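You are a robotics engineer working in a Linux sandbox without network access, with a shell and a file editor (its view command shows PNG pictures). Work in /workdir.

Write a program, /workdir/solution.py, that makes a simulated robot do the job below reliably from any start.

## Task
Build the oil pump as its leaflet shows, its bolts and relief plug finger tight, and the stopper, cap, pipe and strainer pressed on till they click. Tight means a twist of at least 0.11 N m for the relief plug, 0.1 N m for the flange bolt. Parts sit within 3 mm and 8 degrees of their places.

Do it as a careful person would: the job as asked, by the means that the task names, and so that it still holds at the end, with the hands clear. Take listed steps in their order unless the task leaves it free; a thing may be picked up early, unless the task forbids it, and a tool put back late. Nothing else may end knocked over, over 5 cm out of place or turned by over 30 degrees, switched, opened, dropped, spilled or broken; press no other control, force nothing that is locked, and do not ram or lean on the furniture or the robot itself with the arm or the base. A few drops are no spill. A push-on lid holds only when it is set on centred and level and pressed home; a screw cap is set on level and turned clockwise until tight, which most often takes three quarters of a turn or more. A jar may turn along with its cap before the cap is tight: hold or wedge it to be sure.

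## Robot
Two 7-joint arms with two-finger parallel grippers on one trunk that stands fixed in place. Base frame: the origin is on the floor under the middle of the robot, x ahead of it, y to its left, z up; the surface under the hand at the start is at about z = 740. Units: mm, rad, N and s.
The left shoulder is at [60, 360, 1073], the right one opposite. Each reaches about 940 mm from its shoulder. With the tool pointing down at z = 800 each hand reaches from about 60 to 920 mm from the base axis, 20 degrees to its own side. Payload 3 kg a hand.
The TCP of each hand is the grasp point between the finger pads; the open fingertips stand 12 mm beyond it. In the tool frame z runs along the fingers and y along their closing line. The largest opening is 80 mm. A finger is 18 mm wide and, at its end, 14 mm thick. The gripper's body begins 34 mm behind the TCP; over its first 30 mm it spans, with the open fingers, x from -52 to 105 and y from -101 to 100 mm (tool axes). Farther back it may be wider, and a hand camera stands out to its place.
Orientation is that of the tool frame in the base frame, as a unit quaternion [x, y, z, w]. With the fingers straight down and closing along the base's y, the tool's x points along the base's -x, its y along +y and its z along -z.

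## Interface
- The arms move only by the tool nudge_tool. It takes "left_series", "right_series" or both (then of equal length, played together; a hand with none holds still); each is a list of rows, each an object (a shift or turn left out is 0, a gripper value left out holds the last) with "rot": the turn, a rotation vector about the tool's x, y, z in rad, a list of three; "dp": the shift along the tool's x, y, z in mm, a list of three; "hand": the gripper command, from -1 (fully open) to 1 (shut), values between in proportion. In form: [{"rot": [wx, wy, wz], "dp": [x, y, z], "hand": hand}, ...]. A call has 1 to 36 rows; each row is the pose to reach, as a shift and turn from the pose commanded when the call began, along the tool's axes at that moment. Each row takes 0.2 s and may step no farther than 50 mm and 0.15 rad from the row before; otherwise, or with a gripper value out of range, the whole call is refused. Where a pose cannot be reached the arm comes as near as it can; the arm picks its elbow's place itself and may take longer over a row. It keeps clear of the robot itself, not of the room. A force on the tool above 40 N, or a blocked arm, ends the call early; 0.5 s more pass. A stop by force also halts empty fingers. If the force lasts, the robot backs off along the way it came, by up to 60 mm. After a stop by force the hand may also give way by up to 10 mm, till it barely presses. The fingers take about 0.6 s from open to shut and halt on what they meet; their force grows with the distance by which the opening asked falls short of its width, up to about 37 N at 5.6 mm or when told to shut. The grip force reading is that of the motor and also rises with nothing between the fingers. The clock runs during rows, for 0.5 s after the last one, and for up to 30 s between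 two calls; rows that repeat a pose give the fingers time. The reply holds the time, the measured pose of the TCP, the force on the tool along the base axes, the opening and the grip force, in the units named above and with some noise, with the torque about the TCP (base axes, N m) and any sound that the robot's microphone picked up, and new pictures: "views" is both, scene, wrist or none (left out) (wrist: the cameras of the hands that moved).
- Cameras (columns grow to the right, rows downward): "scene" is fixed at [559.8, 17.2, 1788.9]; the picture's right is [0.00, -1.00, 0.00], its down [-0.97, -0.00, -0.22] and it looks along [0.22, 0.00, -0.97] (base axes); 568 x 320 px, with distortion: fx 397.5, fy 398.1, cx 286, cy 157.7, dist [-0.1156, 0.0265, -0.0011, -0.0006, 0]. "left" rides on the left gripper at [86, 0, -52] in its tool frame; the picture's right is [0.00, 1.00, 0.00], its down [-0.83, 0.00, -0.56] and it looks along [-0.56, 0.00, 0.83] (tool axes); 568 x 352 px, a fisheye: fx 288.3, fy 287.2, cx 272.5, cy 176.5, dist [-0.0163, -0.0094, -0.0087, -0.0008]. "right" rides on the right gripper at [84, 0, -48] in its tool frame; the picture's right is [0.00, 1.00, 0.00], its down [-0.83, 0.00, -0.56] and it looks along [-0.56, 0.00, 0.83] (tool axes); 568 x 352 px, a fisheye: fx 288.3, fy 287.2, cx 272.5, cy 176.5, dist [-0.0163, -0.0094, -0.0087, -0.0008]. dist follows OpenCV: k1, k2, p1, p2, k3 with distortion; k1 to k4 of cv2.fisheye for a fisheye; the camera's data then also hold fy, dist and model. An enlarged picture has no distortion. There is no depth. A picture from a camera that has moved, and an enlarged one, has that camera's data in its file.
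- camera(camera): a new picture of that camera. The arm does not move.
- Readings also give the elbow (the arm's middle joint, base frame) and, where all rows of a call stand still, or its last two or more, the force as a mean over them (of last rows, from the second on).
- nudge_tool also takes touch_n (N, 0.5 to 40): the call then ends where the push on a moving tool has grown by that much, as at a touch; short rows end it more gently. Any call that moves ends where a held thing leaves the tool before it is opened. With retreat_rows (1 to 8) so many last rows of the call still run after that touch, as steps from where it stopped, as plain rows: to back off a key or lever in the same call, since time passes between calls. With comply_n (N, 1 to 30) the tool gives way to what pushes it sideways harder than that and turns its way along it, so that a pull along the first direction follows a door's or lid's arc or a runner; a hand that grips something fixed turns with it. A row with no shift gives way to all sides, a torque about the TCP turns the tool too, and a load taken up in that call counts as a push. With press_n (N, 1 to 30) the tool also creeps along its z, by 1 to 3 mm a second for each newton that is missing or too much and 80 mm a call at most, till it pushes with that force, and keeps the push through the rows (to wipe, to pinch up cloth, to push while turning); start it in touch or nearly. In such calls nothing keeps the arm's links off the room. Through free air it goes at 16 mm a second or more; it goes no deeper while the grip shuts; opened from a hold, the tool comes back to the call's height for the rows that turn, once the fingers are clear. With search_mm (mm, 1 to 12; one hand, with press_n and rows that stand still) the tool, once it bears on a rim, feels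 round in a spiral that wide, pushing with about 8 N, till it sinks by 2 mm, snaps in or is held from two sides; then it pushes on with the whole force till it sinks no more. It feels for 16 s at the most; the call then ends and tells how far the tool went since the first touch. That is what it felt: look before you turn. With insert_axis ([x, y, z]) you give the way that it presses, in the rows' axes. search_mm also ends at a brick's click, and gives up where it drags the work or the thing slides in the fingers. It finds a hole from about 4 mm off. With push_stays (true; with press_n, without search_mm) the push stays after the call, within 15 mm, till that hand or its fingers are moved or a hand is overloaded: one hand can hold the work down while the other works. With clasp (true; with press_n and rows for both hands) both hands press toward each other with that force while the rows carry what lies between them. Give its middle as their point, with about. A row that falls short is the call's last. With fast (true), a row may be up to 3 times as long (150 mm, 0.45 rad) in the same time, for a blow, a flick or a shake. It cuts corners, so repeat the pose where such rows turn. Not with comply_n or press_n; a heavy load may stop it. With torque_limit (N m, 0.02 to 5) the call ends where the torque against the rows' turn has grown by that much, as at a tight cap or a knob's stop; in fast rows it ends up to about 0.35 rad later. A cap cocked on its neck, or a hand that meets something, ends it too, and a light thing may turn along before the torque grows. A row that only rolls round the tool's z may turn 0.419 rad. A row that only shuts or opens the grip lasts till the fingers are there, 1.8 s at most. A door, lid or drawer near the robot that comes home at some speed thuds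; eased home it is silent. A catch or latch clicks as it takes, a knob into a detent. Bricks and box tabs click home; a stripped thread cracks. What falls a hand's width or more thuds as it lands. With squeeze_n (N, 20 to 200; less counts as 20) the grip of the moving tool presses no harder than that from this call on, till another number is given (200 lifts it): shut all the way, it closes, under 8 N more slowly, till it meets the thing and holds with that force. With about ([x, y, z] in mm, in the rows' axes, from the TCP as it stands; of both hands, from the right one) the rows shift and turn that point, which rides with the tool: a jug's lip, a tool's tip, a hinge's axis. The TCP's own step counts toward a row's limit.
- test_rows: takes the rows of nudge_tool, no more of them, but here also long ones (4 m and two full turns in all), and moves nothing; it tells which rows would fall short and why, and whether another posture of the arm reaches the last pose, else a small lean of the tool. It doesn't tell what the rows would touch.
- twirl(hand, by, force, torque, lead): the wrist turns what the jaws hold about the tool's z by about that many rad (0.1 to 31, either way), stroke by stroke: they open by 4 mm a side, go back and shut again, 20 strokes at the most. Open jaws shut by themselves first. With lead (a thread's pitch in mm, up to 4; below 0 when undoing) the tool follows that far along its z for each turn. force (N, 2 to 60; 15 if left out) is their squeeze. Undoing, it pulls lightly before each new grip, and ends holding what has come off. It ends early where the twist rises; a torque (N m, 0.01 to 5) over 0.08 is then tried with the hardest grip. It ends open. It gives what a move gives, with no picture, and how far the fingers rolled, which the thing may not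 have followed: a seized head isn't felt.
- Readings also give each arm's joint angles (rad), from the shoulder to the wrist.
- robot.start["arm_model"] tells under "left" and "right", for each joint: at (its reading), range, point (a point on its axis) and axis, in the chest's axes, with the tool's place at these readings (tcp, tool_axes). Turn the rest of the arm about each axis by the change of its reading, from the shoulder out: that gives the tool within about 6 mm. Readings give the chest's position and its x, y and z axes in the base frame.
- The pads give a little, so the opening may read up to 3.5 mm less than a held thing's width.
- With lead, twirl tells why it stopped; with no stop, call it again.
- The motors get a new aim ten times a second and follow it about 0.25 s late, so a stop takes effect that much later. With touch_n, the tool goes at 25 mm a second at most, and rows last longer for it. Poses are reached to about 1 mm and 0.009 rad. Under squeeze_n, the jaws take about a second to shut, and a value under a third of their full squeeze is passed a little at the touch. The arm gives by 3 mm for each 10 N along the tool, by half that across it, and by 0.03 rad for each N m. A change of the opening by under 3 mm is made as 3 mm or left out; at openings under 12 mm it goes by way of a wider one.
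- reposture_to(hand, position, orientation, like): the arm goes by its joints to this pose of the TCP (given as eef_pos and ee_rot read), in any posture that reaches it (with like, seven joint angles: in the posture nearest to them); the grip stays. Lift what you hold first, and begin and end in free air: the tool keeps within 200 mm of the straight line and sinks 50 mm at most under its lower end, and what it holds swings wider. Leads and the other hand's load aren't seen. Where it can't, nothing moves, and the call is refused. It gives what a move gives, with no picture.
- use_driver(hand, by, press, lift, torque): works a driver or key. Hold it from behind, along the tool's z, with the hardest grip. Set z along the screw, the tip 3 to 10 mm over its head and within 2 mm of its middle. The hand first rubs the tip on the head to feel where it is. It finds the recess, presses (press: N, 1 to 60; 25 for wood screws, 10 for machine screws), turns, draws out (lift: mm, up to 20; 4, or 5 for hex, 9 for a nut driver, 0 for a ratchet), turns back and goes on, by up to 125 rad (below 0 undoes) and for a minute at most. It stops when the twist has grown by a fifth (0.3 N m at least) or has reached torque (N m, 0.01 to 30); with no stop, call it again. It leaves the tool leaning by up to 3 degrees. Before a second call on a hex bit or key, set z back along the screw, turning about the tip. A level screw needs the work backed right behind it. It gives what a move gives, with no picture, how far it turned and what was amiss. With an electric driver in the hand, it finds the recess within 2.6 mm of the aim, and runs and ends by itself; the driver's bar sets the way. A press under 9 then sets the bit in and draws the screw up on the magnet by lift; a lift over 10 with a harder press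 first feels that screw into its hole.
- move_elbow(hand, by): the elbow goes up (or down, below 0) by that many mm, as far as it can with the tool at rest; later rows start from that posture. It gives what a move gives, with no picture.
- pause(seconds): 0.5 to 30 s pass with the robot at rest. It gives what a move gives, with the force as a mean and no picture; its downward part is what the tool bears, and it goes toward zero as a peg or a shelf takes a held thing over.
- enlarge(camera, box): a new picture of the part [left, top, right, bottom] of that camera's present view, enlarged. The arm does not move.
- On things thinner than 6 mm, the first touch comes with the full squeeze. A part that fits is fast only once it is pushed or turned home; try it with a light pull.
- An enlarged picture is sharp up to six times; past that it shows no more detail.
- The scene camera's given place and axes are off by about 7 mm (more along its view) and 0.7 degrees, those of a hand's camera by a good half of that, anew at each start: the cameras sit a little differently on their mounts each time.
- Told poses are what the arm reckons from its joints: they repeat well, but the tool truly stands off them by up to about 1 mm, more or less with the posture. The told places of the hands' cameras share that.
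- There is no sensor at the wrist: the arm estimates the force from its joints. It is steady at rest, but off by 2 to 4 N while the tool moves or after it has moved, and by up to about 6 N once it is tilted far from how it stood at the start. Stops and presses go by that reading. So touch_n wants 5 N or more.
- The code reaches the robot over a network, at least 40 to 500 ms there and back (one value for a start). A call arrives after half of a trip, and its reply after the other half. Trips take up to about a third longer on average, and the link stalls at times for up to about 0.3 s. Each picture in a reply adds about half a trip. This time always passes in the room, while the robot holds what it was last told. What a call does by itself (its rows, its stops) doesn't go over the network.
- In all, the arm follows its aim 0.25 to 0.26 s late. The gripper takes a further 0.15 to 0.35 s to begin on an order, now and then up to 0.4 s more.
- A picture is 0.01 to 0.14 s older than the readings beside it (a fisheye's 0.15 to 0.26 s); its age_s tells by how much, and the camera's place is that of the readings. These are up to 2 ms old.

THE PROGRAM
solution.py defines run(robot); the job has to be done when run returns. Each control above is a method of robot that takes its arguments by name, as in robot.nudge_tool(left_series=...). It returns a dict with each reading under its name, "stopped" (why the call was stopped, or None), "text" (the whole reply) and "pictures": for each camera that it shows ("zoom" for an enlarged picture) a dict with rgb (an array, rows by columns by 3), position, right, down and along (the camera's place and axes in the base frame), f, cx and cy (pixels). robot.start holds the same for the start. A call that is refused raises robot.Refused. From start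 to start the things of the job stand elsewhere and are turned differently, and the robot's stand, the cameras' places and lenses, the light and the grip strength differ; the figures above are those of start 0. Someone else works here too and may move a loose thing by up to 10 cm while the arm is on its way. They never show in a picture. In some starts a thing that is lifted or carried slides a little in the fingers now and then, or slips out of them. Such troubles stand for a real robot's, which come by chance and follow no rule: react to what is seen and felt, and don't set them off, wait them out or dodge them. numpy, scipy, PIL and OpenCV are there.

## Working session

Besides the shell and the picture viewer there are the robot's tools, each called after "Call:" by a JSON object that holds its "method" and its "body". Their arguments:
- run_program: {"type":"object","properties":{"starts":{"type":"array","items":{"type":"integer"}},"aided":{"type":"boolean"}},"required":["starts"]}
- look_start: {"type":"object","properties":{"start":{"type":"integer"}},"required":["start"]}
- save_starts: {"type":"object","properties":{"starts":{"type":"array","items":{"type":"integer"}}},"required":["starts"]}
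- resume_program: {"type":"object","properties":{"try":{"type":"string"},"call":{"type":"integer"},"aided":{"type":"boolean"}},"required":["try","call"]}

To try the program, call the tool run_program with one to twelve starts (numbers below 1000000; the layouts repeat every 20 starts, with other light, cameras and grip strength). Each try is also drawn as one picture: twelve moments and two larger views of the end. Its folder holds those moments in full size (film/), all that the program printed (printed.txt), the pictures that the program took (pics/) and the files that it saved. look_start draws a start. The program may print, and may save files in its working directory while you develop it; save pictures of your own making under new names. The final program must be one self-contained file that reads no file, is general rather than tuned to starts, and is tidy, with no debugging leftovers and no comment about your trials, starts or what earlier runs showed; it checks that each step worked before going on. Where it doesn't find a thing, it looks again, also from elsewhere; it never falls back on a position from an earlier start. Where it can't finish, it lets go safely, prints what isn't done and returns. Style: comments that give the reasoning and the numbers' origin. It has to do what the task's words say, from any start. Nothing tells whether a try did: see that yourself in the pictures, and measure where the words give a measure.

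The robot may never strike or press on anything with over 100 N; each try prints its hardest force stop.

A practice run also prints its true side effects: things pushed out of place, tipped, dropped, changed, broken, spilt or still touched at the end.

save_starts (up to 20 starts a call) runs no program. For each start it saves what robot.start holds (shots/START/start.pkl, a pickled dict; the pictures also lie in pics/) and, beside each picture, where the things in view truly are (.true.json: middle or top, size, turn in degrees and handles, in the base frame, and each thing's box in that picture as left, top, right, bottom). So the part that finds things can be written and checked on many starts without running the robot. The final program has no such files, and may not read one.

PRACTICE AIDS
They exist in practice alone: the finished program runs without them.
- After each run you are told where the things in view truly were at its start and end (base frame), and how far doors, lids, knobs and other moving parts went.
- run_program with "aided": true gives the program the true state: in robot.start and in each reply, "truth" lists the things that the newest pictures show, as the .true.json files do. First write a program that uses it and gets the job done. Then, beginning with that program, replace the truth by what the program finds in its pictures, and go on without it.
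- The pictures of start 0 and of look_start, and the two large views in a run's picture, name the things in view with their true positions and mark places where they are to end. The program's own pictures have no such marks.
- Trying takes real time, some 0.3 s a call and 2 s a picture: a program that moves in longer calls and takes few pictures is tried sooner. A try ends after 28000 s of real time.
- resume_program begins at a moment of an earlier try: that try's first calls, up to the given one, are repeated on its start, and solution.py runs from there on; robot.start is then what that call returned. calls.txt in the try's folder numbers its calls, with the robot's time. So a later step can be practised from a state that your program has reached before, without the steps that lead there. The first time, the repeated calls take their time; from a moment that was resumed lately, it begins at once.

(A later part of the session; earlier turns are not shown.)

Call:
{"method": "run_program", "body": {"starts": [46,48,49,50,51,52,53,54,55,56,57,58], "aided": true}}

```text
start 46: the program ran to its end; ended at 1435 s after 934 calls; force stops 0; side effects: none; picture: runs/021_start46/film.png
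truly, at the start (base frame, mm): long shafted gear middle [835.0, 239.0, 802.0], turned -90.0 degrees; short shafted gear middle [835.0, 317.0, 782.0], turned -90.0 degrees; dowel pin middle [775.0, 344.0, 770.0], turned -90.0 degrees; dowel pin middle [720.0, 344.0, 770.0], turned -90.0 degrees; relief plunger middle [775.0, 240.0, 771.0], turned -90.0 degrees; relief spring middle [775.0, 292.0, 771.0], turned -90.0 degrees; pump gasket middle [695.0, -168.0, 761.0], turned -90.0 degrees; pump cover middle [835.0, -168.0, 765.0], turned -90.0 degrees; shaft collar middle [850.0, -272.0, 757.0], turned -90.0 degrees; drive sprocket middle [780.0, -295.0, 757.0], turned -90.0 degrees; relief plug middle [775.0, 395.0, 770.0], turned -90.0 degrees; flange bolt middle [720.0, 240.0, 773.0], turned -90.0 degrees; flange bolt middle [720.0, 292.0, 773.0], turned -90.0 degrees; flange bolt middle [668.0, 240.0, 773.0], turned -90.0 degrees; flange bolt middle [668.0, 292.0, 773.0], turned -90.0 degrees; outlet stopper middle [720.0, 395.0, 768.0], turned -90.0 degrees
truly, at the end (base frame, mm): long shafted gear middle [780.0, 67.0, 816.0], turned -90.0 degrees; dowel pin middle [780.0, -2.0, 803.0], turned -136.0 degrees; dowel pin middle [720.0, 344.0, 770.0], turned -90.0 degrees; pump gasket middle [780.0, 49.0, 803.0], turned -90.0 degrees; pump cover middle [780.0, 50.0, 817.0], turned -90.0 degrees; shaft collar middle [867.0, -205.0, 757.0], turned -90.0 degrees; drive sprocket middle [780.0, 67.0, 835.0], turned -56.0 degrees; relief plug middle [780.0, -47.0, 826.0], turned -120.0 degrees; flange bolt middle [720.0, 240.0, 773.0], turned -90.0 degrees; flange bolt middle [720.0, 292.0, 773.0], turned -90.0 degrees; flange bolt middle [668.0, 240.0, 773.0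], turned -90.0 degrees; flange bolt middle [810.0, 1.0, 809.0], turned -126.0 degrees; outlet stopper middle [818.0, 49.0, 823.0], turned -101.0 degrees; retaining cap middle [780.0, 67.0, 858.0], turned -73.0 degrees; pick-up pipe middle [742.0, 50.0, 843.0], turned -110.0 degrees; oil strainer middle [742.0, 50.0, 881.0], turned -68.0 degrees
FAILED dowel 2 the left hand didn't get to [-59. 294.  64.]: out of reach
the collar has been moved; looking for it.
FAILED collar no hand reaches [  86. -264.  -34.]
the sprocket isn't in its seat; looking for it.
the sprocket has been moved; looking for it.
FAILED sprocket no hand reaches [106. 256. -24.]

start 48: the program ran to its end; ended at 1082 s after 757 calls; force stops 0; side effects: none; picture: runs/021_start48/film.png
truly, at the start (base frame, mm): long shafted gear middle [835.0, 240.0, 802.0], turned -90.0 degrees; short shafted gear middle [835.0, 318.0, 782.0], turned -90.0 degrees; dowel pin middle [775.0, 344.0, 770.0], turned -90.0 degrees; dowel pin middle [720.0, 344.0, 770.0], turned -90.0 degrees; relief plunger middle [775.0, 240.0, 771.0], turned -90.0 degrees; relief spring middle [775.0, 292.0, 771.0], turned -90.0 degrees; pump gasket middle [695.0, -168.0, 761.0], turned -90.0 degrees; pump cover middle [835.0, -168.0, 765.0], turned -90.0 degrees; shaft collar middle [850.0, -272.0, 757.0], turned -90.0 degrees; drive sprocket middle [780.0, -295.0, 757.0], turned -90.0 degrees; relief plug middle [775.0, 395.0, 770.0], turned -90.0 degrees; flange bolt middle [720.0, 240.0, 773.0], turned -90.0 degrees; flange bolt middle [720.0, 292.0, 773.0], turned -90.0 degrees; flange bolt middle [668.0, 240.0, 773.0], turned -90.0 degrees; flange bolt middle [668.0, 292.0, 773.0], turned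 -90.0 degrees; outlet stopper middle [720.0, 395.0, 768.0], turned -90.0 degrees
truly, at the end (base frame, mm): long shafted gear middle [780.0, 68.0, 816.0], turned -90.0 degrees; short shafted gear middle [780.0, 32.0, 796.0], turned -90.0 degrees; dowel pin middle [780.0, -1.0, 802.0], turned -136.0 degrees; dowel pin middle [780.0, 101.0, 803.0], turned -175.0 degrees; relief plunger middle [780.0, -46.0, 781.0], turned -110.0 degrees; relief spring middle [779.0, -46.0, 803.0], turned -107.0 degrees; pump gasket middle [780.0, 50.0, 803.0], turned -90.0 degrees; pump cover middle [780.0, 50.0, 817.0], turned -90.0 degrees; shaft collar middle [780.0, 68.0, 835.0], turned -70.0 degrees; drive sprocket middle [780.0, 68.0, 845.0], turned -90.0 degrees; relief plug middle [780.0, -46.0, 826.0], turned -120.0 degrees; flange bolt middle [720.0, 240.0, 773.0], turned -90.0 degrees; flange bolt middle [720.0, 292.0, 773.0], turned -90.0 degrees; flange bolt middle [668.0, 240.0, 773.0], turned -90.0 degrees; flange bolt middle [810.0, 2.0, 809.0], turned -129.0 degrees; outlet stopper middle [818.0, 50.0, 823.0], turned -101.0 degrees

start 49: the program ran to its end; ended at 1355 s after 788 calls; force stops 0; side effects: none; picture: runs/021_start49/film.png
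truly, at the start (base frame, mm): long shafted gear middle [835.0, 239.0, 802.0], turned -90.0 degrees; short shafted gear middle [835.0, 317.0, 782.0], turned -90.0 degrees; dowel pin middle [775.0, 344.0, 770.0], turned -90.0 degrees; dowel pin middle [720.0, 344.0, 770.0], turned -90.0 degrees; relief plunger middle [775.0, 240.0, 771.0], turned -90.0 degrees; relief spring middle [775.0, 292.0, 771.0], turned -90.0 degrees; pump gasket middle [695.0, -168.0, 761.0], turned -90.0 degrees; pump cover middle [835.0, -168.0, 765.0], turned -90.0 degrees; shaft collar middle [850.0, -272.0, 757.0], turned -90.0 degrees; drive sprocket middle [780.0, -295.0, 757.0], turned -90.0 degrees; relief plug middle [775.0, 395.0, 770.0], turned -90.0 degrees; flange bolt middle [720.0, 240.0, 773.0], turned -90.0 degrees; flange bolt middle [720.0, 292.0, 773.0], turned -90.0 degrees; flange bolt middle [668.0, 240.0, 773.0], turned -90.0 degrees; flange bolt middle [668.0, 292.0, 773.0], turned -90.0 degrees; outlet stopper middle [720.0, 395.0, 768.0], turned -90.0 degrees
truly, at the end (base frame, mm): long shafted gear middle [780.0, 67.0, 816.0], turned -90.0 degrees; short shafted gear middle [780.0, 31.0, 796.0], turned -90.0 degrees; dowel pin middle [780.0, -1.0, 803.0], turned -139.0 degrees; dowel pin middle [780.0, 101.0, 803.0], turned 180.0 degrees; pump gasket middle [780.0, 50.0, 803.0], turned -90.0 degrees; pump cover middle [780.0, 50.0, 817.0], turned -90.0 degrees; shaft collar middle [780.0, 68.0, 835.0], turned -71.0 degrees; drive sprocket middle [780.0, 68.0, 845.0], turned -90.0 degrees; relief plug middle [780.0, -46.0, 826.0], turned -120.0 degrees; flange bolt middle [720.0, 240.0, 773.0], turned -90.0 degrees; flange bolt middle [810.0, 2.0, 809.0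], turned -124.0 degrees; flange bolt middle [668.0, 240.0, 773.0], turned -90.0 degrees; flange bolt middle [668.0, 292.0, 773.0], turned -90.0 degrees; outlet stopper middle [818.0, 50.0, 823.0], turned -103.0 degrees; retaining cap middle [780.0, 68.0, 858.0], turned -74.0 degrees; pick-up pipe middle [742.0, 50.0, 843.0], turned -110.0 degrees
the relief plug slipped out of the fingers; looking for it.

start 50: the program ran to its end; ended at 1129 s after 743 calls; force stops 0; side effects: none; picture: runs/021_start50/film.png
truly, at the start (base frame, mm): long shafted gear middle [835.0, 239.0, 802.0], turned -90.0 degrees; short shafted gear middle [835.0, 317.0, 782.0], turned -90.0 degrees; dowel pin middle [775.0, 344.0, 770.0], turned -90.0 degrees; dowel pin middle [720.0, 344.0, 770.0], turned -90.0 degrees; relief plunger middle [775.0, 240.0, 771.0], turned -90.0 degrees; relief spring middle [775.0, 292.0, 771.0], turned -90.0 degrees; pump gasket middle [695.0, -168.0, 761.0], turned -90.0 degrees; pump cover middle [835.0, -168.0, 765.0], turned -90.0 degrees; shaft collar middle [850.0, -272.0, 757.0], turned -90.0 degrees; drive sprocket middle [780.0, -295.0, 757.0], turned -90.0 degrees; relief plug middle [775.0, 395.0, 770.0], turned -90.0 degrees; flange bolt middle [720.0, 240.0, 773.0], turned -90.0 degrees; flange bolt middle [720.0, 292.0, 773.0], turned -90.0 degrees; flange bolt middle [668.0, 240.0, 773.0], turned -90.0 degrees; flange bolt middle [668.0, 292.0, 773.0], turned -90.0 degrees; outlet stopper middle [720.0, 395.0, 768.0], turned -90.0 degrees
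truly, at the end (base frame, mm): long shafted gear middle [780.0, 67.0, 816.0], turned -91.0 degrees; short shafted gear middle [780.0, 32.0, 796.0], turned -89.0 degrees; dowel pin middle [780.0, -1.0, 803.0], turned -135.0 degrees; dowel pin middle [780.0, 101.0, 803.0], turned -175.0 degrees; relief plunger middle [780.0, -46.0, 781.0], turned -109.0 degrees; relief spring middle [781.0, -47.0, 803.0], turned -102.0 degrees; pump gasket middle [780.0, 50.0, 803.0], turned -90.0 degrees; pump cover middle [780.0, 50.0, 817.0], turned -90.0 degrees; shaft collar middle [780.0, 68.0, 835.0], turned -71.0 degrees; drive sprocket middle [780.0, 68.0, 845.0], turned -90.0 degrees; relief plug middle [780.0, -46.0, 826.0], turned -120.0 degrees; flange bolt middle [810.0, 98.0, 809.0], turned -103.0 degrees; flange bolt middle [720.0, 292.0, 773.0], turned -90.0 degrees; flange bolt middle [668.0, 240.0, 773.0], turned -90.0 degrees; flange bolt middle [668.0, 292.0, 773.0], turned -90.0 degrees; outlet stopper middle [818.0, 50.0, 823.0], turned -102.0 degrees
the cap has been moved; looking for it.
FAILED cap no hand reaches [  98. -289.  -37.]

start 51: the program ran to its end; ended at 985 s after 758 calls; force stops 0; side effects: none; picture: runs/021_start51/film.png
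truly, at the start (base frame, mm): long shafted gear middle [835.0, 239.0, 802.0], turned -90.0 degrees; short shafted gear middle [835.0, 317.0, 782.0], turned -90.0 degrees; dowel pin middle [775.0, 344.0, 770.0], turned -90.0 degrees; dowel pin middle [720.0, 344.0, 770.0], turned -90.0 degrees; relief plunger middle [775.0, 240.0, 771.0], turned -90.0 degrees; relief spring middle [775.0, 292.0, 771.0], turned -90.0 degrees; pump gasket middle [695.0, -168.0, 761.0], turned -90.0 degrees; pump cover middle [835.0, -168.0, 765.0], turned -90.0 degrees; shaft collar middle [850.0, -272.0, 757.0], turned -90.0 degrees; drive sprocket middle [780.0, -295.0, 757.0], turned -90.0 degrees; relief plug middle [775.0, 395.0, 770.0], turned -90.0 degrees; flange bolt middle [720.0, 240.0, 773.0], turned -90.0 degrees; flange bolt middle [720.0, 292.0, 773.0], turned -90.0 degrees; flange bolt middle [668.0, 240.0, 773.0], turned -90.0 degrees; flange bolt middle [668.0, 292.0, 773.0], turned -90.0 degrees; outlet stopper middle [720.0, 395.0, 768.0], turned -90.0 degrees
truly, at the end (base frame, mm): long shafted gear middle [780.0, 67.0, 816.0], turned -90.0 degrees; short shafted gear middle [780.0, 31.0, 796.0], turned -91.0 degrees; dowel pin middle [780.0, 101.0, 803.0], turned -170.0 degrees; dowel pin middle [779.0, -1.0, 803.0], turned -131.0 degrees; relief plunger middle [779.0, -47.0, 781.0], turned -110.0 degrees; relief spring middle [779.0, -46.0, 803.0], turned -110.0 degrees; pump gasket middle [780.0, 50.0, 803.0], turned -90.0 degrees; pump cover middle [780.0, 49.0, 817.0], turned -90.0 degrees; shaft collar middle [780.0, 68.0, 835.0], turned -70.0 degrees; drive sprocket middle [780.0, 68.0, 845.0], turned -90.0 degrees; relief plug middle [779.0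, -46.0, 826.0], turned -121.0 degrees; flange bolt middle [720.0, 240.0, 773.0], turned -90.0 degrees; flange bolt middle [720.0, 292.0, 773.0], turned -90.0 degrees; flange bolt middle [750.0, 2.0, 809.0], turned -95.0 degrees; flange bolt middle [668.0, 292.0, 773.0], turned -90.0 degrees; outlet stopper middle [818.0, 49.0, 823.0], turned -101.0 degrees

start 52: the program ran to its end; ended at 1051 s after 754 calls; force stops 0; side effects: none; picture: runs/021_start52/film.png
truly, at the start (base frame, mm): long shafted gear middle [835.0, 239.0, 802.0], turned -90.0 degrees; short shafted gear middle [835.0, 317.0, 782.0], turned -90.0 degrees; dowel pin middle [775.0, 344.0, 770.0], turned -90.0 degrees; dowel pin middle [720.0, 344.0, 770.0], turned -90.0 degrees; relief plunger middle [775.0, 240.0, 771.0], turned -90.0 degrees; relief spring middle [775.0, 292.0, 771.0], turned -90.0 degrees; pump gasket middle [695.0, -168.0, 761.0], turned -90.0 degrees; pump cover middle [835.0, -168.0, 765.0], turned -90.0 degrees; shaft collar middle [850.0, -272.0, 757.0], turned -90.0 degrees; drive sprocket middle [780.0, -295.0, 757.0], turned -90.0 degrees; relief plug middle [775.0, 395.0, 770.0], turned -90.0 degrees; flange bolt middle [720.0, 240.0, 773.0], turned -90.0 degrees; flange bolt middle [720.0, 292.0, 773.0], turned -90.0 degrees; flange bolt middle [668.0, 240.0, 773.0], turned -90.0 degrees; flange bolt middle [668.0, 292.0, 773.0], turned -90.0 degrees; outlet stopper middle [720.0, 395.0, 768.0], turned -90.0 degrees
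truly, at the end (base frame, mm): long shafted gear middle [780.0, 67.0, 816.0], turned -91.0 degrees; short shafted gear middle [780.0, 31.0, 796.0], turned -91.0 degrees; dowel pin middle [780.0, -1.0, 803.0], turned -141.0 degrees; dowel pin middle [780.0, 101.0, 803.0], turned -180.0 degrees; relief plunger middle [780.0, -46.0, 781.0], turned -111.0 degrees; relief spring middle [780.0, -45.0, 803.0], turned -125.0 degrees; pump gasket middle [780.0, 50.0, 803.0], turned -90.0 degrees; pump cover middle [780.0, 50.0, 817.0], turned -90.0 degrees; shaft collar middle [780.0, 68.0, 835.0], turned -71.0 degrees; drive sprocket middle [780.0, 68.0, 845.0], turned -90.0 degrees; relief plug middle [780.0, -46.0, 826.0], turned -121.0 degrees; flange bolt middle [720.0, 240.0, 773.0], turned -90.0 degrees; flange bolt middle [720.0, 292.0, 773.0], turned -90.0 degrees; flange bolt middle [668.0, 240.0, 773.0], turned -90.0 degrees; flange bolt middle [750.0, 98.0, 809.0], turned -163.0 degrees; outlet stopper middle [818.0, 50.0, 823.0], turned -100.0 degrees

start 53: the program ran to its end; ended at 2365 s after 1514 calls; force stops 1, the hardest at 40 N; side effects: oilpump strainer on the floor; picture: runs/021_start53/film.png
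truly, at the start (base frame, mm): long shafted gear middle [835.0, 240.0, 802.0], turned -90.0 degrees; short shafted gear middle [835.0, 318.0, 782.0], turned -90.0 degrees; dowel pin middle [775.0, 344.0, 770.0], turned -90.0 degrees; dowel pin middle [720.0, 344.0, 770.0], turned -90.0 degrees; relief plunger middle [775.0, 240.0, 771.0], turned -90.0 degrees; relief spring middle [775.0, 292.0, 771.0], turned -90.0 degrees; pump gasket middle [695.0, -168.0, 761.0], turned -90.0 degrees; pump cover middle [835.0, -168.0, 765.0], turned -90.0 degrees; shaft collar middle [850.0, -272.0, 757.0], turned -90.0 degrees; drive sprocket middle [780.0, -295.0, 757.0], turned -90.0 degrees; relief plug middle [775.0, 395.0, 770.0], turned -90.0 degrees; flange bolt middle [720.0, 240.0, 773.0], turned -90.0 degrees; flange bolt middle [720.0, 292.0, 773.0], turned -90.0 degrees; flange bolt middle [668.0, 240.0, 773.0], turned -90.0 degrees; flange bolt middle [668.0, 292.0, 773.0], turned -90.0 degrees; outlet stopper middle [720.0, 395.0, 768.0], turned -90.0 degrees
truly, at the end (base frame, mm): long shafted gear middle [836.0, 240.0, 802.0], turned -90.0 degrees; short shafted gear middle [779.0, 65.0, 803.0], turned -79.0 degrees; dowel pin middle [781.0, 0.0, 803.0], turned -136.0 degrees; dowel pin middle [782.0, 102.0, 803.0], turned -103.0 degrees; pump gasket middle [706.0, -132.0, 761.0], turned -90.0 degrees; pump cover middle [837.0, -168.0, 765.0], turned -88.0 degrees; shaft collar middle [782.0, 33.0, 789.0], turned -25.0 degrees; drive sprocket middle [807.0, 30.0, 813.0], turned -170.0 degrees; relief plug middle [781.0, -46.0, 832.0], turned -167.0 degrees; flange bolt middle [721.0, 240.0, 773.0], turned -90.0 degrees; flange bolt middle [811.0,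 2.0, 816.0], turned 1.0 degrees; flange bolt middle [669.0, 240.0, 773.0], turned -90.0 degrees; flange bolt middle [669.0, 292.0, 773.0], turned -90.0 degrees; outlet stopper middle [820.0, 51.0, 804.0], turned -111.0 degrees; retaining cap middle [850.0, -326.0, 759.0], turned -91.0 degrees; pick-up pipe middle [753.0, 84.0, 811.0], turned -3.0 degrees
the short gear slipped out of the fingers; looking for it.
FAILED short gear no hand reaches [ 34. -18.  22.]
FAILED long gear 'NoneType' object has no attribute 'yaw'
the dowel 1 slipped out of the fingers; looking for it.
the relief plunger slipped out of the fingers; looking for it.
the gasket wouldn't go in and was put back; looking for it.
the gasket wouldn't go in and was put back; looking for it.
the gasket wouldn't go in and was put back; looking for it.
the gasket wouldn't go in and was put back; looking for it.
FAILED gasket the right hand didn't get to [-32.  -0.  28.]: stopped in row 7 (right hand): the held thing left the tool; the commanded pose is now the measured one
While clearing the hands: the gasket slipped out of the fingers.
the cover wouldn't go in and was put back; looking for it.
the cover wouldn't go in and was put back; looking for it.
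the cover wouldn't go in and was put back; looking for it.
the cover wouldn't go in and was put back; looking for it.
the cover wouldn't go in and was put back; looking for it.
the cover wouldn't go in and was put back; looking for it.
the cover wouldn't go in and was put back; looking for it.
the cover wouldn't go in and was put back; looking for it.
FAILED cover the cover keeps going astray
the flange bolt 2 slipped out of the fingers; looking for it.
the stopper isn't in its seat; looking for it.
FAILED stopper no hand reaches [31.  1. 10.]
the collar slipped out of the fingers; looking for it.
FAILED collar no hand reaches [ 97. -66. -33.]
the sprocket isn't in its seat; looking for it.
the sprocket isn't in its seat; looking for it.
the sprocket isn't in its seat; looking for it.
FAILED sprocket no hand reaches [103. 206. -22.]
FAILED cap the right hand didn't get to [ 0. 18. 30.]: out of reach
the pipe isn't in its seat; looking for it.
the pipe isn't in its seat; looking for it.
FAILED pipe no hand reaches [ 33.  -7. -12.]
the strainer slipped out of the fingers; looking for it.
FAILED strainer the right hand didn't get to [-38.   0.  35.]: out of reach
While clearing the hands: the right hand didn't get to [ -76. -242.    7.]: out of reach.

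start 54: the program ran to its end; ended at 1232 s after 772 calls; force stops 0; side effects: none; picture: runs/021_start54/film.png
truly, at the start (base frame, mm): long shafted gear middle [835.0, 239.0, 802.0], turned -90.0 degrees; short shafted gear middle [835.0, 317.0, 782.0], turned -90.0 degrees; dowel pin middle [775.0, 344.0, 770.0], turned -90.0 degrees; dowel pin middle [720.0, 344.0, 770.0], turned -90.0 degrees; relief plunger middle [775.0, 240.0, 771.0], turned -90.0 degrees; relief spring middle [775.0, 292.0, 771.0], turned -90.0 degrees; pump gasket middle [695.0, -168.0, 761.0], turned -90.0 degrees; pump cover middle [835.0, -168.0, 765.0], turned -90.0 degrees; shaft collar middle [850.0, -272.0, 757.0], turned -90.0 degrees; drive sprocket middle [780.0, -295.0, 757.0], turned -90.0 degrees; relief plug middle [775.0, 395.0, 770.0], turned -90.0 degrees; flange bolt middle [720.0, 240.0, 773.0], turned -90.0 degrees; flange bolt middle [720.0, 292.0, 773.0], turned -90.0 degrees; flange bolt middle [668.0, 240.0, 773.0], turned -90.0 degrees; flange bolt middle [668.0, 292.0, 773.0], turned -90.0 degrees; outlet stopper middle [720.0, 395.0, 768.0], turned -90.0 degrees
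truly, at the end (base frame, mm): long shafted gear middle [835.0, 240.0, 802.0], turned -89.0 degrees; short shafted gear middle [744.0, 164.0, 772.0], turned -26.0 degrees; dowel pin middle [709.0, 221.0, 770.0], turned -156.0 degrees; dowel pin middle [753.0, 211.0, 776.0], turned -96.0 degrees; pump gasket middle [780.0, 51.0, 803.0], turned -90.0 degrees; pump cover middle [780.0, 50.0, 817.0], turned -90.0 degrees; shaft collar middle [781.0, 67.0, 835.0], turned -70.0 degrees; drive sprocket middle [782.0, 23.0, 835.0], turned -90.0 degrees; relief plug middle [780.0, -46.0, 832.0], turned -169.0 degrees; flange bolt middle [810.0, 98.0, 816.0], turned -90.0 degrees; flange bolt middle [720.0, 292.0, 773.0], turned -90.0 degrees; flange bolt middle [668.0, 240.0, 773.0], turned -90.0 degrees; flange bolt middle [668.0, 292.0, 773.0], turned -90.0 degrees; outlet stopper middle [818.0, 50.0, 823.0], turned 23.0 degrees; retaining cap middle [785.0, 67.0, 847.0], turned -94.0 degrees; pick-up pipe middle [742.0, 50.0, 843.0], turned -110.0 degrees
the short gear slipped out of the fingers; looking for it.
FAILED short gear the left hand didn't get to [-24. 139.  59.]: out of reach
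FAILED long gear the left hand didn't get to [-0. 18. 90.]: injected
the dowel 1 slipped out of the fingers; looking for it.
FAILED dowel 1 the dowel 1 lies where no hand can take it
the dowel 2 slipped out of the fingers; looking for it.
FAILED dowel 2 no hand reaches [ 92. 148. -34.]
the relief plunger slipped out of the fingers; looking for it.
the relief spring slipped out of the fingers; looking for it.
the gasket slipped out of the fingers; looking for it.
the stopper slipped out of the fingers; looking for it.
the sprocket slipped out of the fingers; looking for it.
FAILED sprocket no hand reaches [ 26. -47. -22.]
the cap isn't in its seat; looking for it.
FAILED cap no hand reaches [ 43.  20. -33.]
the strainer slipped out of the fingers; looking for it.
FAILED strainer no hand reaches [-39.  18.  26.]

start 55: the program ran to its end; ended at 1847 s after 1036 calls; force stops 1, the hardest at 42 N; side effects: oilpump keeper on the floor; picture: runs/021_start55/film.png
truly, at the start (base frame, mm): long shafted gear middle [835.0, 239.0, 802.0], turned -90.0 degrees; short shafted gear middle [835.0, 317.0, 782.0], turned -90.0 degrees; dowel pin middle [775.0, 344.0, 770.0], turned -90.0 degrees; dowel pin middle [720.0, 344.0, 770.0], turned -90.0 degrees; relief plunger middle [775.0, 240.0, 771.0], turned -90.0 degrees; relief spring middle [775.0, 292.0, 771.0], turned -90.0 degrees; pump gasket middle [695.0, -168.0, 761.0], turned -90.0 degrees; pump cover middle [835.0, -168.0, 765.0], turned -90.0 degrees; shaft collar middle [850.0, -272.0, 757.0], turned -90.0 degrees; drive sprocket middle [780.0, -295.0, 757.0], turned -90.0 degrees; relief plug middle [775.0, 395.0, 770.0], turned -90.0 degrees; flange bolt middle [720.0, 240.0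, 773.0], turned -90.0 degrees; flange bolt middle [720.0, 292.0, 773.0], turned -90.0 degrees; flange bolt middle [668.0, 240.0, 773.0], turned -90.0 degrees; flange bolt middle [668.0, 292.0, 773.0], turned -90.0 degrees; outlet stopper middle [720.0, 395.0, 768.0], turned -90.0 degrees
truly, at the end (base frame, mm): long shafted gear middle [784.0, 86.0, 816.0], turned -83.0 degrees; short shafted gear middle [780.0, 49.0, 796.0], turned -106.0 degrees; dowel pin middle [657.0, 10.0, 756.0], turned 89.0 degrees; pump gasket middle [783.0, 67.0, 803.0], turned -93.0 degrees; pump cover middle [800.0, 77.0, 833.0], turned -31.0 degrees; shaft collar middle [812.0, -13.0, 767.0], turned -86.0 degrees; drive sprocket middle [780.0, -295.0, 757.0], turned -90.0 degrees; relief plug middle [774.0, -28.0, 832.0], turned -173.0 degrees; flange bolt middle [696.0, 26.0, 759.0], turned -172.0 degrees; flange bolt middle [720.0, 292.0, 773.0], turned -90.0 degrees; flange bolt middle [668.0, 240.0, 773.0], turned -90.0 degrees; flange bolt middle [668.0, 292.0, 773.0], turned -90.0 degrees; outlet stopper middle [715.0, 223.0, 775.0], turned -146.0 degrees; retaining cap middle [443.0, -542.0, 10.0], turned -56.0 degrees; pick-up pipe middle [708.0, 175.0, 761.0], turned -32.0 degrees; oil strainer middle [601.0, -286.0, 764.0], turned -101.0 degrees
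the dowel 1 slipped out of the fingers; looking for it.
the dowel 2 slipped out of the fingers; looking for it.
the dowel 2 had to be laid down for a better grip; looking for it.
the dowel 2 slipped out of the fingers; looking for it.
the relief plunger slipped out of the fingers; looking for it.
the relief plunger had to be laid down for a better grip; looking for it.
the cover slipped out of the fingers; looking for it.
FAILED cover the cover is nowhere to be seen
the flange bolt 4 slipped out of the fingers; looking for it.
FAILED flange bolt 4 the left hand didn't get to [-43. -40.  83.]: out of reach
the stopper slipped out of the fingers; looking for it.
FAILED stopper the left hand didn't get to [38.  0. 40.]: out of reach
While clearing the hands: the left hand didn't get to [-40. 275.   5.]: stopped in row 6 (left hand): the force on the tool passed its limit at 42 N (the readings are from after the stop); the commanded pose is now the measured one.
the collar slipped out of the fingers; looking for it.
FAILED collar no hand reaches [ 33. -61. -39.]
FAILED sprocket no hand reaches [92. 62. 16.]
the cap slipped out of the fingers; looking for it.
the cap isn't in its seat; looking for it.
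FAILED cap no hand reaches [  -7. -111.   13.]
the pipe slipped out of the fingers; looking for it.
FAILED pipe no hand reaches [71.  3. -9.]
FAILED strainer the right hand didn't get to [-38.   0.  39.]: out of reach
While clearing the hands: the right hand didn't get to [ -89. -345.    4.]: out of reach.

start 56: the program ran to its end; ended at 2868 s after 2069 calls; force stops 2, the hardest at 49 N; side effects: oilpump wheel on the floor; picture: runs/021_start56/film.png
truly, at the start (base frame, mm): long shafted gear middle [835.0, 239.0, 802.0], turned -90.0 degrees; short shafted gear middle [835.0, 317.0, 782.0], turned -90.0 degrees; dowel pin middle [775.0, 344.0, 770.0], turned -90.0 degrees; dowel pin middle [720.0, 344.0, 770.0], turned -90.0 degrees; relief plunger middle [775.0, 240.0, 771.0], turned -90.0 degrees; relief spring middle [775.0, 292.0, 771.0], turned -90.0 degrees; pump gasket middle [695.0, -168.0, 761.0], turned -90.0 degrees; pump cover middle [835.0, -168.0, 765.0], turned -90.0 degrees; shaft collar middle [850.0, -272.0, 757.0], turned -90.0 degrees; drive sprocket middle [780.0, -295.0, 757.0], turned -90.0 degrees; relief plug middle [775.0, 395.0, 770.0], turned -90.0 degrees; flange bolt middle [720.0, 240.0, 773.0], turned -90.0 degrees; flange bolt middle [720.0, 292.0, 773.0], turned -90.0 degrees; flange bolt middle [668.0, 240.0, 773.0], turned -90.0 degrees; flange bolt middle [668.0, 292.0, 773.0], turned -90.0 degrees; outlet stopper middle [720.0, 395.0, 768.0], turned -90.0 degrees
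truly, at the end (base frame, mm): long shafted gear middle [809.0, 70.0, 816.0], turned -95.0 degrees; short shafted gear middle [803.0, 33.0, 796.0], turned -100.0 degrees; dowel pin middle [798.0, 2.0, 803.0], turned -144.0 degrees; pump gasket middle [806.0, 52.0, 803.0], turned -99.0 degrees; pump cover middle [827.0, 73.0, 832.0], turned 7.0 degrees; shaft collar middle [784.0, 66.0, 838.0], turned -70.0 degrees; drive sprocket middle [-596.0, 426.0, 22.0], turned 2.0 degrees; relief plug middle [791.0, -43.0, 832.0], turned -177.0 degrees; flange bolt middle [720.0, 240.0, 773.0], turned -90.0 degrees; flange bolt middle [706.0, 149.0, 759.0], turned 101.0 degrees; flange bolt middle [668.0, 240.0, 773.0], turned -90.0 degrees; flange bolt middle [668.0, 292.0, 773.0], turned -90.0 degrees; outlet stopper middle [644.0, 14.0, 761.0], turned 88.0 degrees; retaining cap middle [626.0, -47.0, 762.0], turned -23.0 degrees; pick-up pipe middle [688.0, 22.0, 761.0], turned 70.0 degrees; oil strainer middle [720.0, -88.0, 764.0], turned -78.0 degrees
lipped out of the fingers; looking for it.
the relief plunger slipped out of the fingers; looking for it.
the relief spring slipped out of the fingers; looking for it.
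the relief spring had to be laid down for a better grip; looking for it.
the relief plug slipped out of the fingers; looking for it.
the gasket slipped out of the fingers; looking for it.
the cover slipped out of the fingers; looking for it.
FAILED cover the cover is nowhere to be seen
the flange bolt 1 slipped out of the fingers; looking for it.
the fingers met something at the flange bolt 1; looking for it.
the flange bolt 1 had to be laid down for a better grip; looking for it.
the flange bolt 1 isn't in its seat; looking for it.
the flange bolt 1 had to be laid down for a better grip; looking for it.
the flange bolt 1 isn't in its seat; looking for it.
the flange bolt 1 had to be laid down for a better grip; looking for it.
the flange bolt 1 isn't in its seat; looking for it.
FAILED flange bolt 1 the flange bolt 1 keeps going astray
the stopper slipped out of the fingers; looking for it.
the stopper had to be laid down for a better grip; looking for it.
the stopper wouldn't go in and was put back; looking for it.
the stopper wouldn't go in and was put back; looking for it.
the stopper wouldn't go in and was put back; looking for it.
the stopper wouldn't go in and was put back; looking for it.
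the stopper wouldn't go in and was put back; looking for it.
the stopper wouldn't go in and was put back; looking for it.
FAILED stopper the stopper keeps going astray
the collar isn't in its seat; looking for it.
FAILED collar no hand reaches [ 69.  20. -34.]
the sprocket isn't in its seat; looking for it.
FAILED sprocket no hand reaches [ 98. -30.  22.]
the cap slipped out of the fingers; looking for it.
FAILED cap no hand reaches [ 24. -52. -33.]
the pipe slipped out of the fingers; looking for it.
the pipe isn't in its seat; looking for it.
the pipe isn't in its seat; looking for it.
the pipe isn't in its seat; looking for it.
the pipe isn't in its seat; looking for it.
the pipe isn't in its seat; looking for it.
the pipe isn't in its seat; looking for it.
FAILED pipe the left hand didn't get to [36. 63. 64.]: out of reach
the strainer slipped out of the fingers; looking for it.
FAILED strainer the left hand didn't get to [64. 39. 36.]: stopped in row 17 (left hand): the force on the tool passed its limit at 49 N (the readings are from after the stop); the commanded pose is now the measured one

start 57: the program ran to its end; ended at 54 s after 16 calls; force stops 0; side effects: none; picture: runs/021_start57/film.png
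truly, at the start (base frame, mm): long shafted gear middle [835.0, 239.0, 802.0], turned -90.0 degrees; short shafted gear middle [835.0, 317.0, 782.0], turned -90.0 degrees; dowel pin middle [775.0, 344.0, 770.0], turned -90.0 degrees; dowel pin middle [720.0, 344.0, 770.0], turned -90.0 degrees; relief plunger middle [775.0, 240.0, 771.0], turned -90.0 degrees; relief spring middle [775.0, 292.0, 771.0], turned -90.0 degrees; pump gasket middle [695.0, -168.0, 761.0], turned -90.0 degrees; pump cover middle [835.0, -168.0, 765.0], turned -90.0 degrees; shaft collar middle [850.0, -272.0, 757.0], turned -90.0 degrees; drive sprocket middle [780.0, -295.0, 757.0], turned -90.0 degrees; relief plug middle [775.0, 395.0, 770.0], turned -90.0 degrees; flange bolt middle [720.0, 240.0, 773.0], turned -90.0 degrees; flange bolt middle [720.0, 292.0, 773.0], turned -90.0 degrees; flange bolt middle [668.0, 240.0, 773.0], turned -90.0 degrees; flange bolt middle [668.0, 292.0, 773.0], turned -90.0 degrees; outlet stopper middle [720.0, 395.0, 768.0], turned -90.0 degrees
truly, at the end (base frame, mm): long shafted gear middle [835.0, 239.0, 802.0], turned -90.0 degrees; short shafted gear middle [835.0, 317.0, 782.0], turned -90.0 degrees; dowel pin middle [775.0, 344.0, 770.0], turned -90.0 degrees; dowel pin middle [720.0, 344.0, 770.0], turned -90.0 degrees; relief plunger middle [775.0, 240.0, 771.0], turned -90.0 degrees; relief spring middle [775.0, 292.0, 771.0], turned -90.0 degrees; pump gasket middle [695.0, -168.0, 761.0], turned -90.0 degrees; pump cover middle [835.0, -168.0, 765.0], turned -90.0 degrees; shaft collar middle [850.0, -272.0, 757.0], turned -90.0 degrees; drive sprocket middle [780.0, -295.0, 757.0], turned -90.0 degrees; relief plug middle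 [775.0, 395.0, 770.0], turned -90.0 degrees; flange bolt middle [720.0, 240.0, 773.0], turned -90.0 degrees; flange bolt middle [720.0, 292.0, 773.0], turned -90.0 degrees; flange bolt middle [668.0, 240.0, 773.0], turned -90.0 degrees; flange bolt middle [668.0, 292.0, 773.0], turned -90.0 degrees; outlet stopper middle [720.0, 395.0, 768.0], turned -90.0 degrees
FAILED the pump body isn't in sight

start 58: the program ran to its end; ended at 1951 s after 1309 calls; force stops 0; side effects: oilpump strainer on the floor; picture: runs/021_start58/film.png
truly, at the start (base frame, mm): long shafted gear middle [835.0, 239.0, 802.0], turned -90.0 degrees; short shafted gear middle [835.0, 317.0, 782.0], turned -90.0 degrees; dowel pin middle [775.0, 344.0, 770.0], turned -90.0 degrees; dowel pin middle [720.0, 344.0, 770.0], turned -90.0 degrees; relief plunger middle [775.0, 240.0, 771.0], turned -90.0 degrees; relief spring middle [775.0, 292.0, 771.0], turned -90.0 degrees; pump gasket middle [695.0, -168.0, 761.0], turned -90.0 degrees; pump cover middle [835.0, -168.0, 765.0], turned -90.0 degrees; shaft collar middle [850.0, -272.0, 757.0], turned -90.0 degrees; drive sprocket middle [780.0, -295.0, 757.0], turned -90.0 degrees; relief plug middle [775.0, 395.0, 770.0], turned -90.0 degrees; flange bolt middle [720.0, 240.0, 773.0], turned -90.0 degrees; flange bolt middle [720.0, 292.0, 773.0], turned -90.0 degrees; flange bolt middle [668.0, 240.0, 773.0], turned -90.0 degrees; flange bolt middle [668.0, 292.0, 773.0], turned -90.0 degrees; outlet stopper middle [720.0, 395.0, 768.0], turned -90.0 degrees
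truly, at the end (base frame, mm): long shafted gear middle [780.0, 67.0, 816.0], turned -93.0 degrees; short shafted gear middle [780.0, 31.0, 796.0], turned -127.0 degrees; dowel pin middle [780.0, -1.0, 803.0], turned -71.0 degrees; dowel pin middle [780.0, 101.0, 803.0], turned -131.0 degrees; pump gasket middle [715.0, -123.0, 760.0], turned -89.0 degrees; pump cover middle [878.0, -76.0, 765.0], turned -148.0 degrees; drive sprocket middle [780.0, 68.0, 817.0], turned -57.0 degrees; relief plug middle [684.0, -51.0, 763.0], turned -174.0 degrees; flange bolt middle [810.0, 98.0, 816.0], turned -89.0 degrees; flange bolt middle [720.0, 292.0, 773.0], turned -90.0 degrees; flange bolt middle [668.0, 240.0, 773.0], turned -90.0 degrees; flange bolt middle [668.0, 292.0, 773.0], turned -90.0 degrees; outlet stopper middle [818.0, 49.0, 807.0], turned -90.0 degrees; retaining cap middle [780.0, 68.0, 858.0], turned -80.0 degrees; pick-up pipe middle [766.0, 42.0, 822.0], turned -106.0 degrees; green kit board middle [750.0, 50.0, 753.0], turned -90.0 degrees
the short gear slipped out of the fingers; looking for it.
the dowel 1 slipped out of the fingers; looking for it.
the dowel 2 slipped out of the fingers; looking for it.
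the relief spring slipped out of the fingers; looking for it.
FAILED relief plug the left hand didn't get to [  0. -96.  52.]: injected
While clearing the hands: the relief plug slipped out of the fingers.
the gasket slipped out of the fingers; looking for it.
the gasket slipped out of the fingers; looking for it.
FAILED gasket the gasket lies where no hand can take it
the cover slipped out of the fingers; looking for it.
FAILED cover no hand reaches [ 101. -124.  -31.]
the flange bolt 3 slipped out of the fingers; looking for it.
the stopper slipped out of the fingers; looking for it.
the stopper isn't in its seat; looking for it.
the stopper isn't in its seat; looking for it.
the stopper isn't in its seat; looking for it.
the stopper isn't in its seat; looking for it.
the stopper isn't in its seat; looking for it.
the stopper isn't in its seat; looking for it.
FAILED stopper no hand reaches [ 77.  -1. -35.]
the collar has been moved; looking for it.
the collar slipped out of the fingers; looking for it.
FAILED collar the collar lies where no hand can take it
the sprocket slipped out of the fingers; looking for it.
FAILED sprocket no hand reaches [63.  6. 16.]
the pipe isn't in its seat; looking for it.
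the pipe isn't in its seat; looking for it.
the pipe isn't in its seat; looking for it.
FAILED pipe no hand reaches [ 95. -63. -10.]
the strainer slipped out of the fingers; looking for it.
the strainer isn't in its seat; looking for it.
the strainer isn't in its seat; looking for it.
FAILED strainer no hand reaches [ 46. -42. -21.]
```

```bash
cd /workdir
cat runs/021_start57/out.txt | head; for s in 46 48 49 50 51 52; do echo == $s; tail -1 runs/021_start$s/out.txt; grep -A9 "shut True" runs/021_start$s/out.txt | grep -v "gauge flange bolt . 0.[0-9]* 0.[0-9]* xx" | grep "shut\|snug\|end\|stroke" | cut -c1-150; done
```

```text
[5 44s] body 0.59 [777.7  50.2 802.3] -0.38
[8 82s] body 0.69 [778.5  49.3 800.3] -0.4
[11 118s] body 0.65 [776.5  49.6 803.2] -0.38
[14 147s] body 0.48 [773.2  50.2 803.7] -1.33
[14 147s] FAILED Traceback (most recent call last):
  File "solution.py", line 1489, in dev_run
    job.survey(); job.arms[0].settled = False; job.arms[0].settle(); save_state("0", job)
    ~~~~~~~~~~^^
  File "solution.py", line 898, in survey
    calibrate(left, find_body(left))
== 46
[932 3865s] END
[316 1104s]   shut True [-0.2 -0.6 -0.6] 18.2 27.68 [-0.3 -4.   1.8]
[317 1109s]     snug 15.9 18.2 [0.14, -0.08, -0.19] 
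[318 1114s]     snug 3.58 18.2 [0.09, -0.07, -0.13] 
[319 1118s]     snug -8.35 18.2 [0.3, -0.17, 0.05] 
[320 1124s]     snug -20.14 18.2 [0.08, -0.15, -0.19] 
[321 1129s]     snug -31.55 18.2 [0.11, -0.21, 0.06] 
[322 1135s]     snug -43.55 19.9 [-0.03, -0.17, 0.07] 
[322 1135s]   stroke -43.55 19.9 [ 0.1 -0.3  0.8] [-0.03, -0.17, 0.07] 1.16 False 
[328 1145s]   end 33.1
[509 2397s]   shut True [ 0.3 -0.2 -0.8] 12.2 19.39 [-1.7 -3.5  1.7]
[510 2411s]     snug 7.6 12.9 [0.14, -0.25, 0.15] 
[511 2423s]     snug -4.6 13.6 [0.17, -0.17, -0.14] 
[511 2423s]   stroke -4.6 13.6 [-0.5 -1.7  1.1] [0.17, -0.17, -0.14] 0.56 False 
[517 2442s]   end 27.77
== 48
[755 3268s] END
[361 1253s]   shut True [ 0.1 -0.5  0.1] 18.0 29.38 [ 0.1 -3.7  0.5]
[362 1257s]     snug 18.12 19.6 [-0.04, 0.01, 0.16] 
[362 1257s]   stroke 18.12 19.6 [ 0.2 -4.1 -0.6] [-0.04, 0.01, 0.16] 0.12 False 
[368 1266s]   end 31.79
[545 2447s]   shut True [ 0.3 -0.1  0.2] 11.7 22.27 [-3.3 -2.  -1.3]
[546 2458s]     snug 10.79 12.6 [-0.21, -0.2, -0.02] 
[547 2467s]     snug -1.39 13.4 [-0.15, -0.06, 0.01] 
[547 2467s]   stroke -1.39 13.4 [-0.9 -0.5  0. ] [-0.15, -0.06, 0.01] 0.48 False 
[553 2482s]   end 25.03
== 49
[786 3851s] END
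[395 1528s]   shut True [-0.  -0.4 -0.3] 18.0 28.38 [ 0.  -0.8  1.1]
[396 1534s]     snug 16.69 19.2 [0.07, 0.1, 0.35] 
[396 1534s]   stroke 16.69 19.2 [-0.2 -0.3  1.6] [0.07, 0.1, 0.35] 0.13 False 
[402 1545s]   end 29.96
[578 2654s]   shut True [ 0.1 -0.3 -0.9] 12.1 23.22 [-1.5 -0.7  1.5]
[579 2667s]     snug 11.59 13.0 [-0.05, 0.03, 0.36] 
[580 2679s]     snug -0.46 13.6 [0.13, 0.03, -0.11] 
[580 2679s]   stroke -0.46 13.6 [-1.4 -0.1  0.9] [0.13, 0.03, -0.11] 0.46 False 
[586 2700s]   end 25.53
== 50
[741 3356s] END
[355 1306s]   shut True [-0.1 -0.3  0.8] 18.0 29.54 [ 1.1 -0.4 -0.2]
[356 1311s]     snug 18.05 19.4 [-0.29, -0.27, 0.22] 
[356 1311s]   stroke 18.05 19.4 [-0.9  0.6  0.1] [-0.29, -0.27, 0.22] 0.12 False 
[362 1321s]   end 31.67
[549 2564s]   shut True [-0.7 -0.1  0.1] 12.1 -1.96 [-0.2  0.2  0.2]
[550 2579s]     snug -13.46 12.3 [-0.15, 0.04, 0.13] 
[551 2592s]     snug -25.54 13.0 [-0.04, 0.06, 0.3] 
[552 2604s]     snug -37.7 13.4 [-0.03, -0.01, 0.15] 
[552 2604s]   stroke -37.7 13.4 [-0.  -0.7  1. ] [-0.03, -0.01, 0.15] -0.28 False 
[558 2622s]   end -12.98
== 51
[756 3133s] END
[360 1182s]   shut True [-0.4 -0.3 -0.6] 18.2 29.05 [-1.  -0.6 -0.1]
[361 1187s]     snug 17.69 19.6 [0.04, 0.04, 0.33] 
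[361 1187s]   stroke 17.69 19.6 [-0.7 -1.8 -0.2] [0.04, 0.04, 0.33] 0.13 False 
[367 1195s]   end 28.97
[530 2211s]   shut True [-0.   0.2 -0.5] 12.2 10.67 [ 1.8 -4.4  1.1]
[531 2222s]     snug -1.6 12.2 [0.03, -0.05, -0.38] 
[532 2234s]     snug -13.44 12.2 [0.26, -0.1, -0.3] 
[533 2245s]     snug -25.43 12.2 [-0.04, -0.18, -0.25] 
[534 2256s]     snug -37.23 12.2 [-0.08, 0.02, -0.17] 
[535 2267s]     snug -49.58 12.2 [0.12, 0.27, -0.15] 
[536 2280s]     snug -61.38 12.2 [0.16, 0.06, -0.05] 
[536 2280s]   stroke -61.38 12.2 [ 1.7 -6.3  0.4] [0.16, 0.06, -0.05] -0.51 False 
[545 2308s]   shut False [-0.   0.2 -0.2] 12.2 57.35 [-0.6 -1.6  0.2]
[555 2368s]   shut True [-0.4  0.1 -0.5] 12.2 -4.7 [-0.1 -3.   1.5]
[556 2375s]     snug -16.1 12.9 [-0.06, -0.04, 0.05] 
[557 2383s]     snug -28.6 13.6 [0.05, -0.15, -0.15] 
[557 2383s]   stroke -28.6 13.6 [-0.8 -2.5  1. ] [0.05, -0.15, -0.15] 0.03 False 
[563 2394s]   end 55.86
== 52
[752 3116s] END
[362 1115s]   shut True [-0.3 -0.3 -0.3] 18.2 28.89 [ 0.5 -1.9 -0.5]
[363 1122s]     snug 17.67 19.6 [0.1, 0.14, 0.08] 
[363 1122s]   stroke 17.67 19.6 [ 1.1 -0.7 -1. ] [0.1, 0.14, 0.08] 0.12 False 
[369 1133s]   end 29.82
[550 2372s]   shut True [-0.5 -0.3  0.6] 12.3 -12.63 [-0.3 -2.4 -0.7]
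[551 2381s]     snug -24.49 12.9 [0.05, 0.12, 0.16] 
[552 2390s]     snug -36.73 13.4 [0.05, 0.16, 0.1] 
[552 2390s]   stroke -36.73 13.4 [-0.9 -0.1  2.8] [0.05, 0.16, 0.1] -0.19 False 
[558 2405s]   end -11.71
```

```bash
cd /workdir && for s in 52 50 51 46; do echo == $s; grep "flange bolt\|stroke\|snug" runs/021_start$s/out.txt | awk '/flange bolt . plan/,0' | grep -v "found" | cut -c1-140 | (head -3; echo ...; tail -12); done 2>/dev/null; for s in 52 50 51 46 48 49; do grep "gauge flange" runs/021_start$s/out.txt | awk '{print $NF}' | tr '\n' ' '; echo; done
```

```text
== 52
[417 1421s] flange bolt 1 plan -27.12 left 0.41 0 [0.  0.  4.5] 7.5 13 True [-30.   48.   32.7] -20 -0.0
[438 1490s]   gauge flange bolt 1 0.9 0.89 32.55 -21.22 0.0 T[-0.4  0.2 -0.4] 0 -111.0
[442 1496s]   gauge flange bolt 1 0.69 0.81 32.39 -23.27 0.0 T[-0.4  0.2 -0.2] 0 -111.0
...
== 50
[404 1499s] flange bolt 3 plan -19.11 left 0.12 4 [0.  0.  5.1] 7.5 13 True [30.  48.  32.7] 0 4.0
[424 1565s]   gauge flange bolt 3 0.63 0.87 33.38 3.57 0.0 T[ 0.4  0.  -1.3] 0 -90.0
[428 1571s]   gauge flange bolt 3 0.32 0.59 32.88 5.72 0.0 T[ 0.4  0.  -0.8] 0 -90.0
...
== 51
[408 1355s] flange bolt 4 plan -23.64 left 0.05 0 [0.  0.  4.5] 7.5 13 True [-30.  -48.   32.7] 10 -0.0
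[429 1445s]   gauge flange bolt 4 0.93 0.93 32.49 9.21 0.0 T[0.7 1.  0.2] 0 -80.0
[433 1454s]   gauge flange bolt 4 0.91 0.89 32.38 10.15 0.0 T[0.7 1.  0.3] 0 -80.0
...
== 46
[370 1325s] flange bolt 2 plan -7.92 left 0.07 18 [0.  0.  6.7] 7.5 13 True [ 30.  -48.   32.7] -20 18.0
[390 1412s]   gauge flange bolt 2 0.53 0.87 32.96 -14.48 0.0 T[ 0.2 -0.4 -0.1] 0 -110.0
[396 1425s]   gauge flange bolt 2 0.63 0.9 32.67 -23.23 0.0 T[ 0.2 -0.4  0.2] 0 -110.0
...
-111.0 -111.0 36.0 -175.0 -25.0 124.0 -86.0 63.0 -150.0 -2.0 148.0 -64.0 -163.0 -163.0 
-90.0 -90.0 65.0 -92.0 47.0 -161.0 -10.0 -39.0 107.0 -104.0 44.0 -166.0 -15.0 -15.0 -92.0 -92.0 -103.0 
-80.0 -80.0 69.0 -141.0 9.0 158.0 -52.0 98.0 -112.0 38.0 -171.0 161.0 88.0 -95.0 -95.0 
-110.0 -110.0 36.0 -178.0 -33.0 106.0 -107.0 39.0 15.0 156.0 -59.0 90.0 -120.0 -126.0 -126.0 
-110.0 -110.0 37.0 -175.0 -30.0 142.0 -72.0 74.0 -133.0 11.0 158.0 -55.0 -126.0 -129.0 
-110.0 -110.0 34.0 179.0 -35.0 109.0 -104.0 42.0 -169.0 -20.0 125.0 -90.0 -122.0 -124.0 
```

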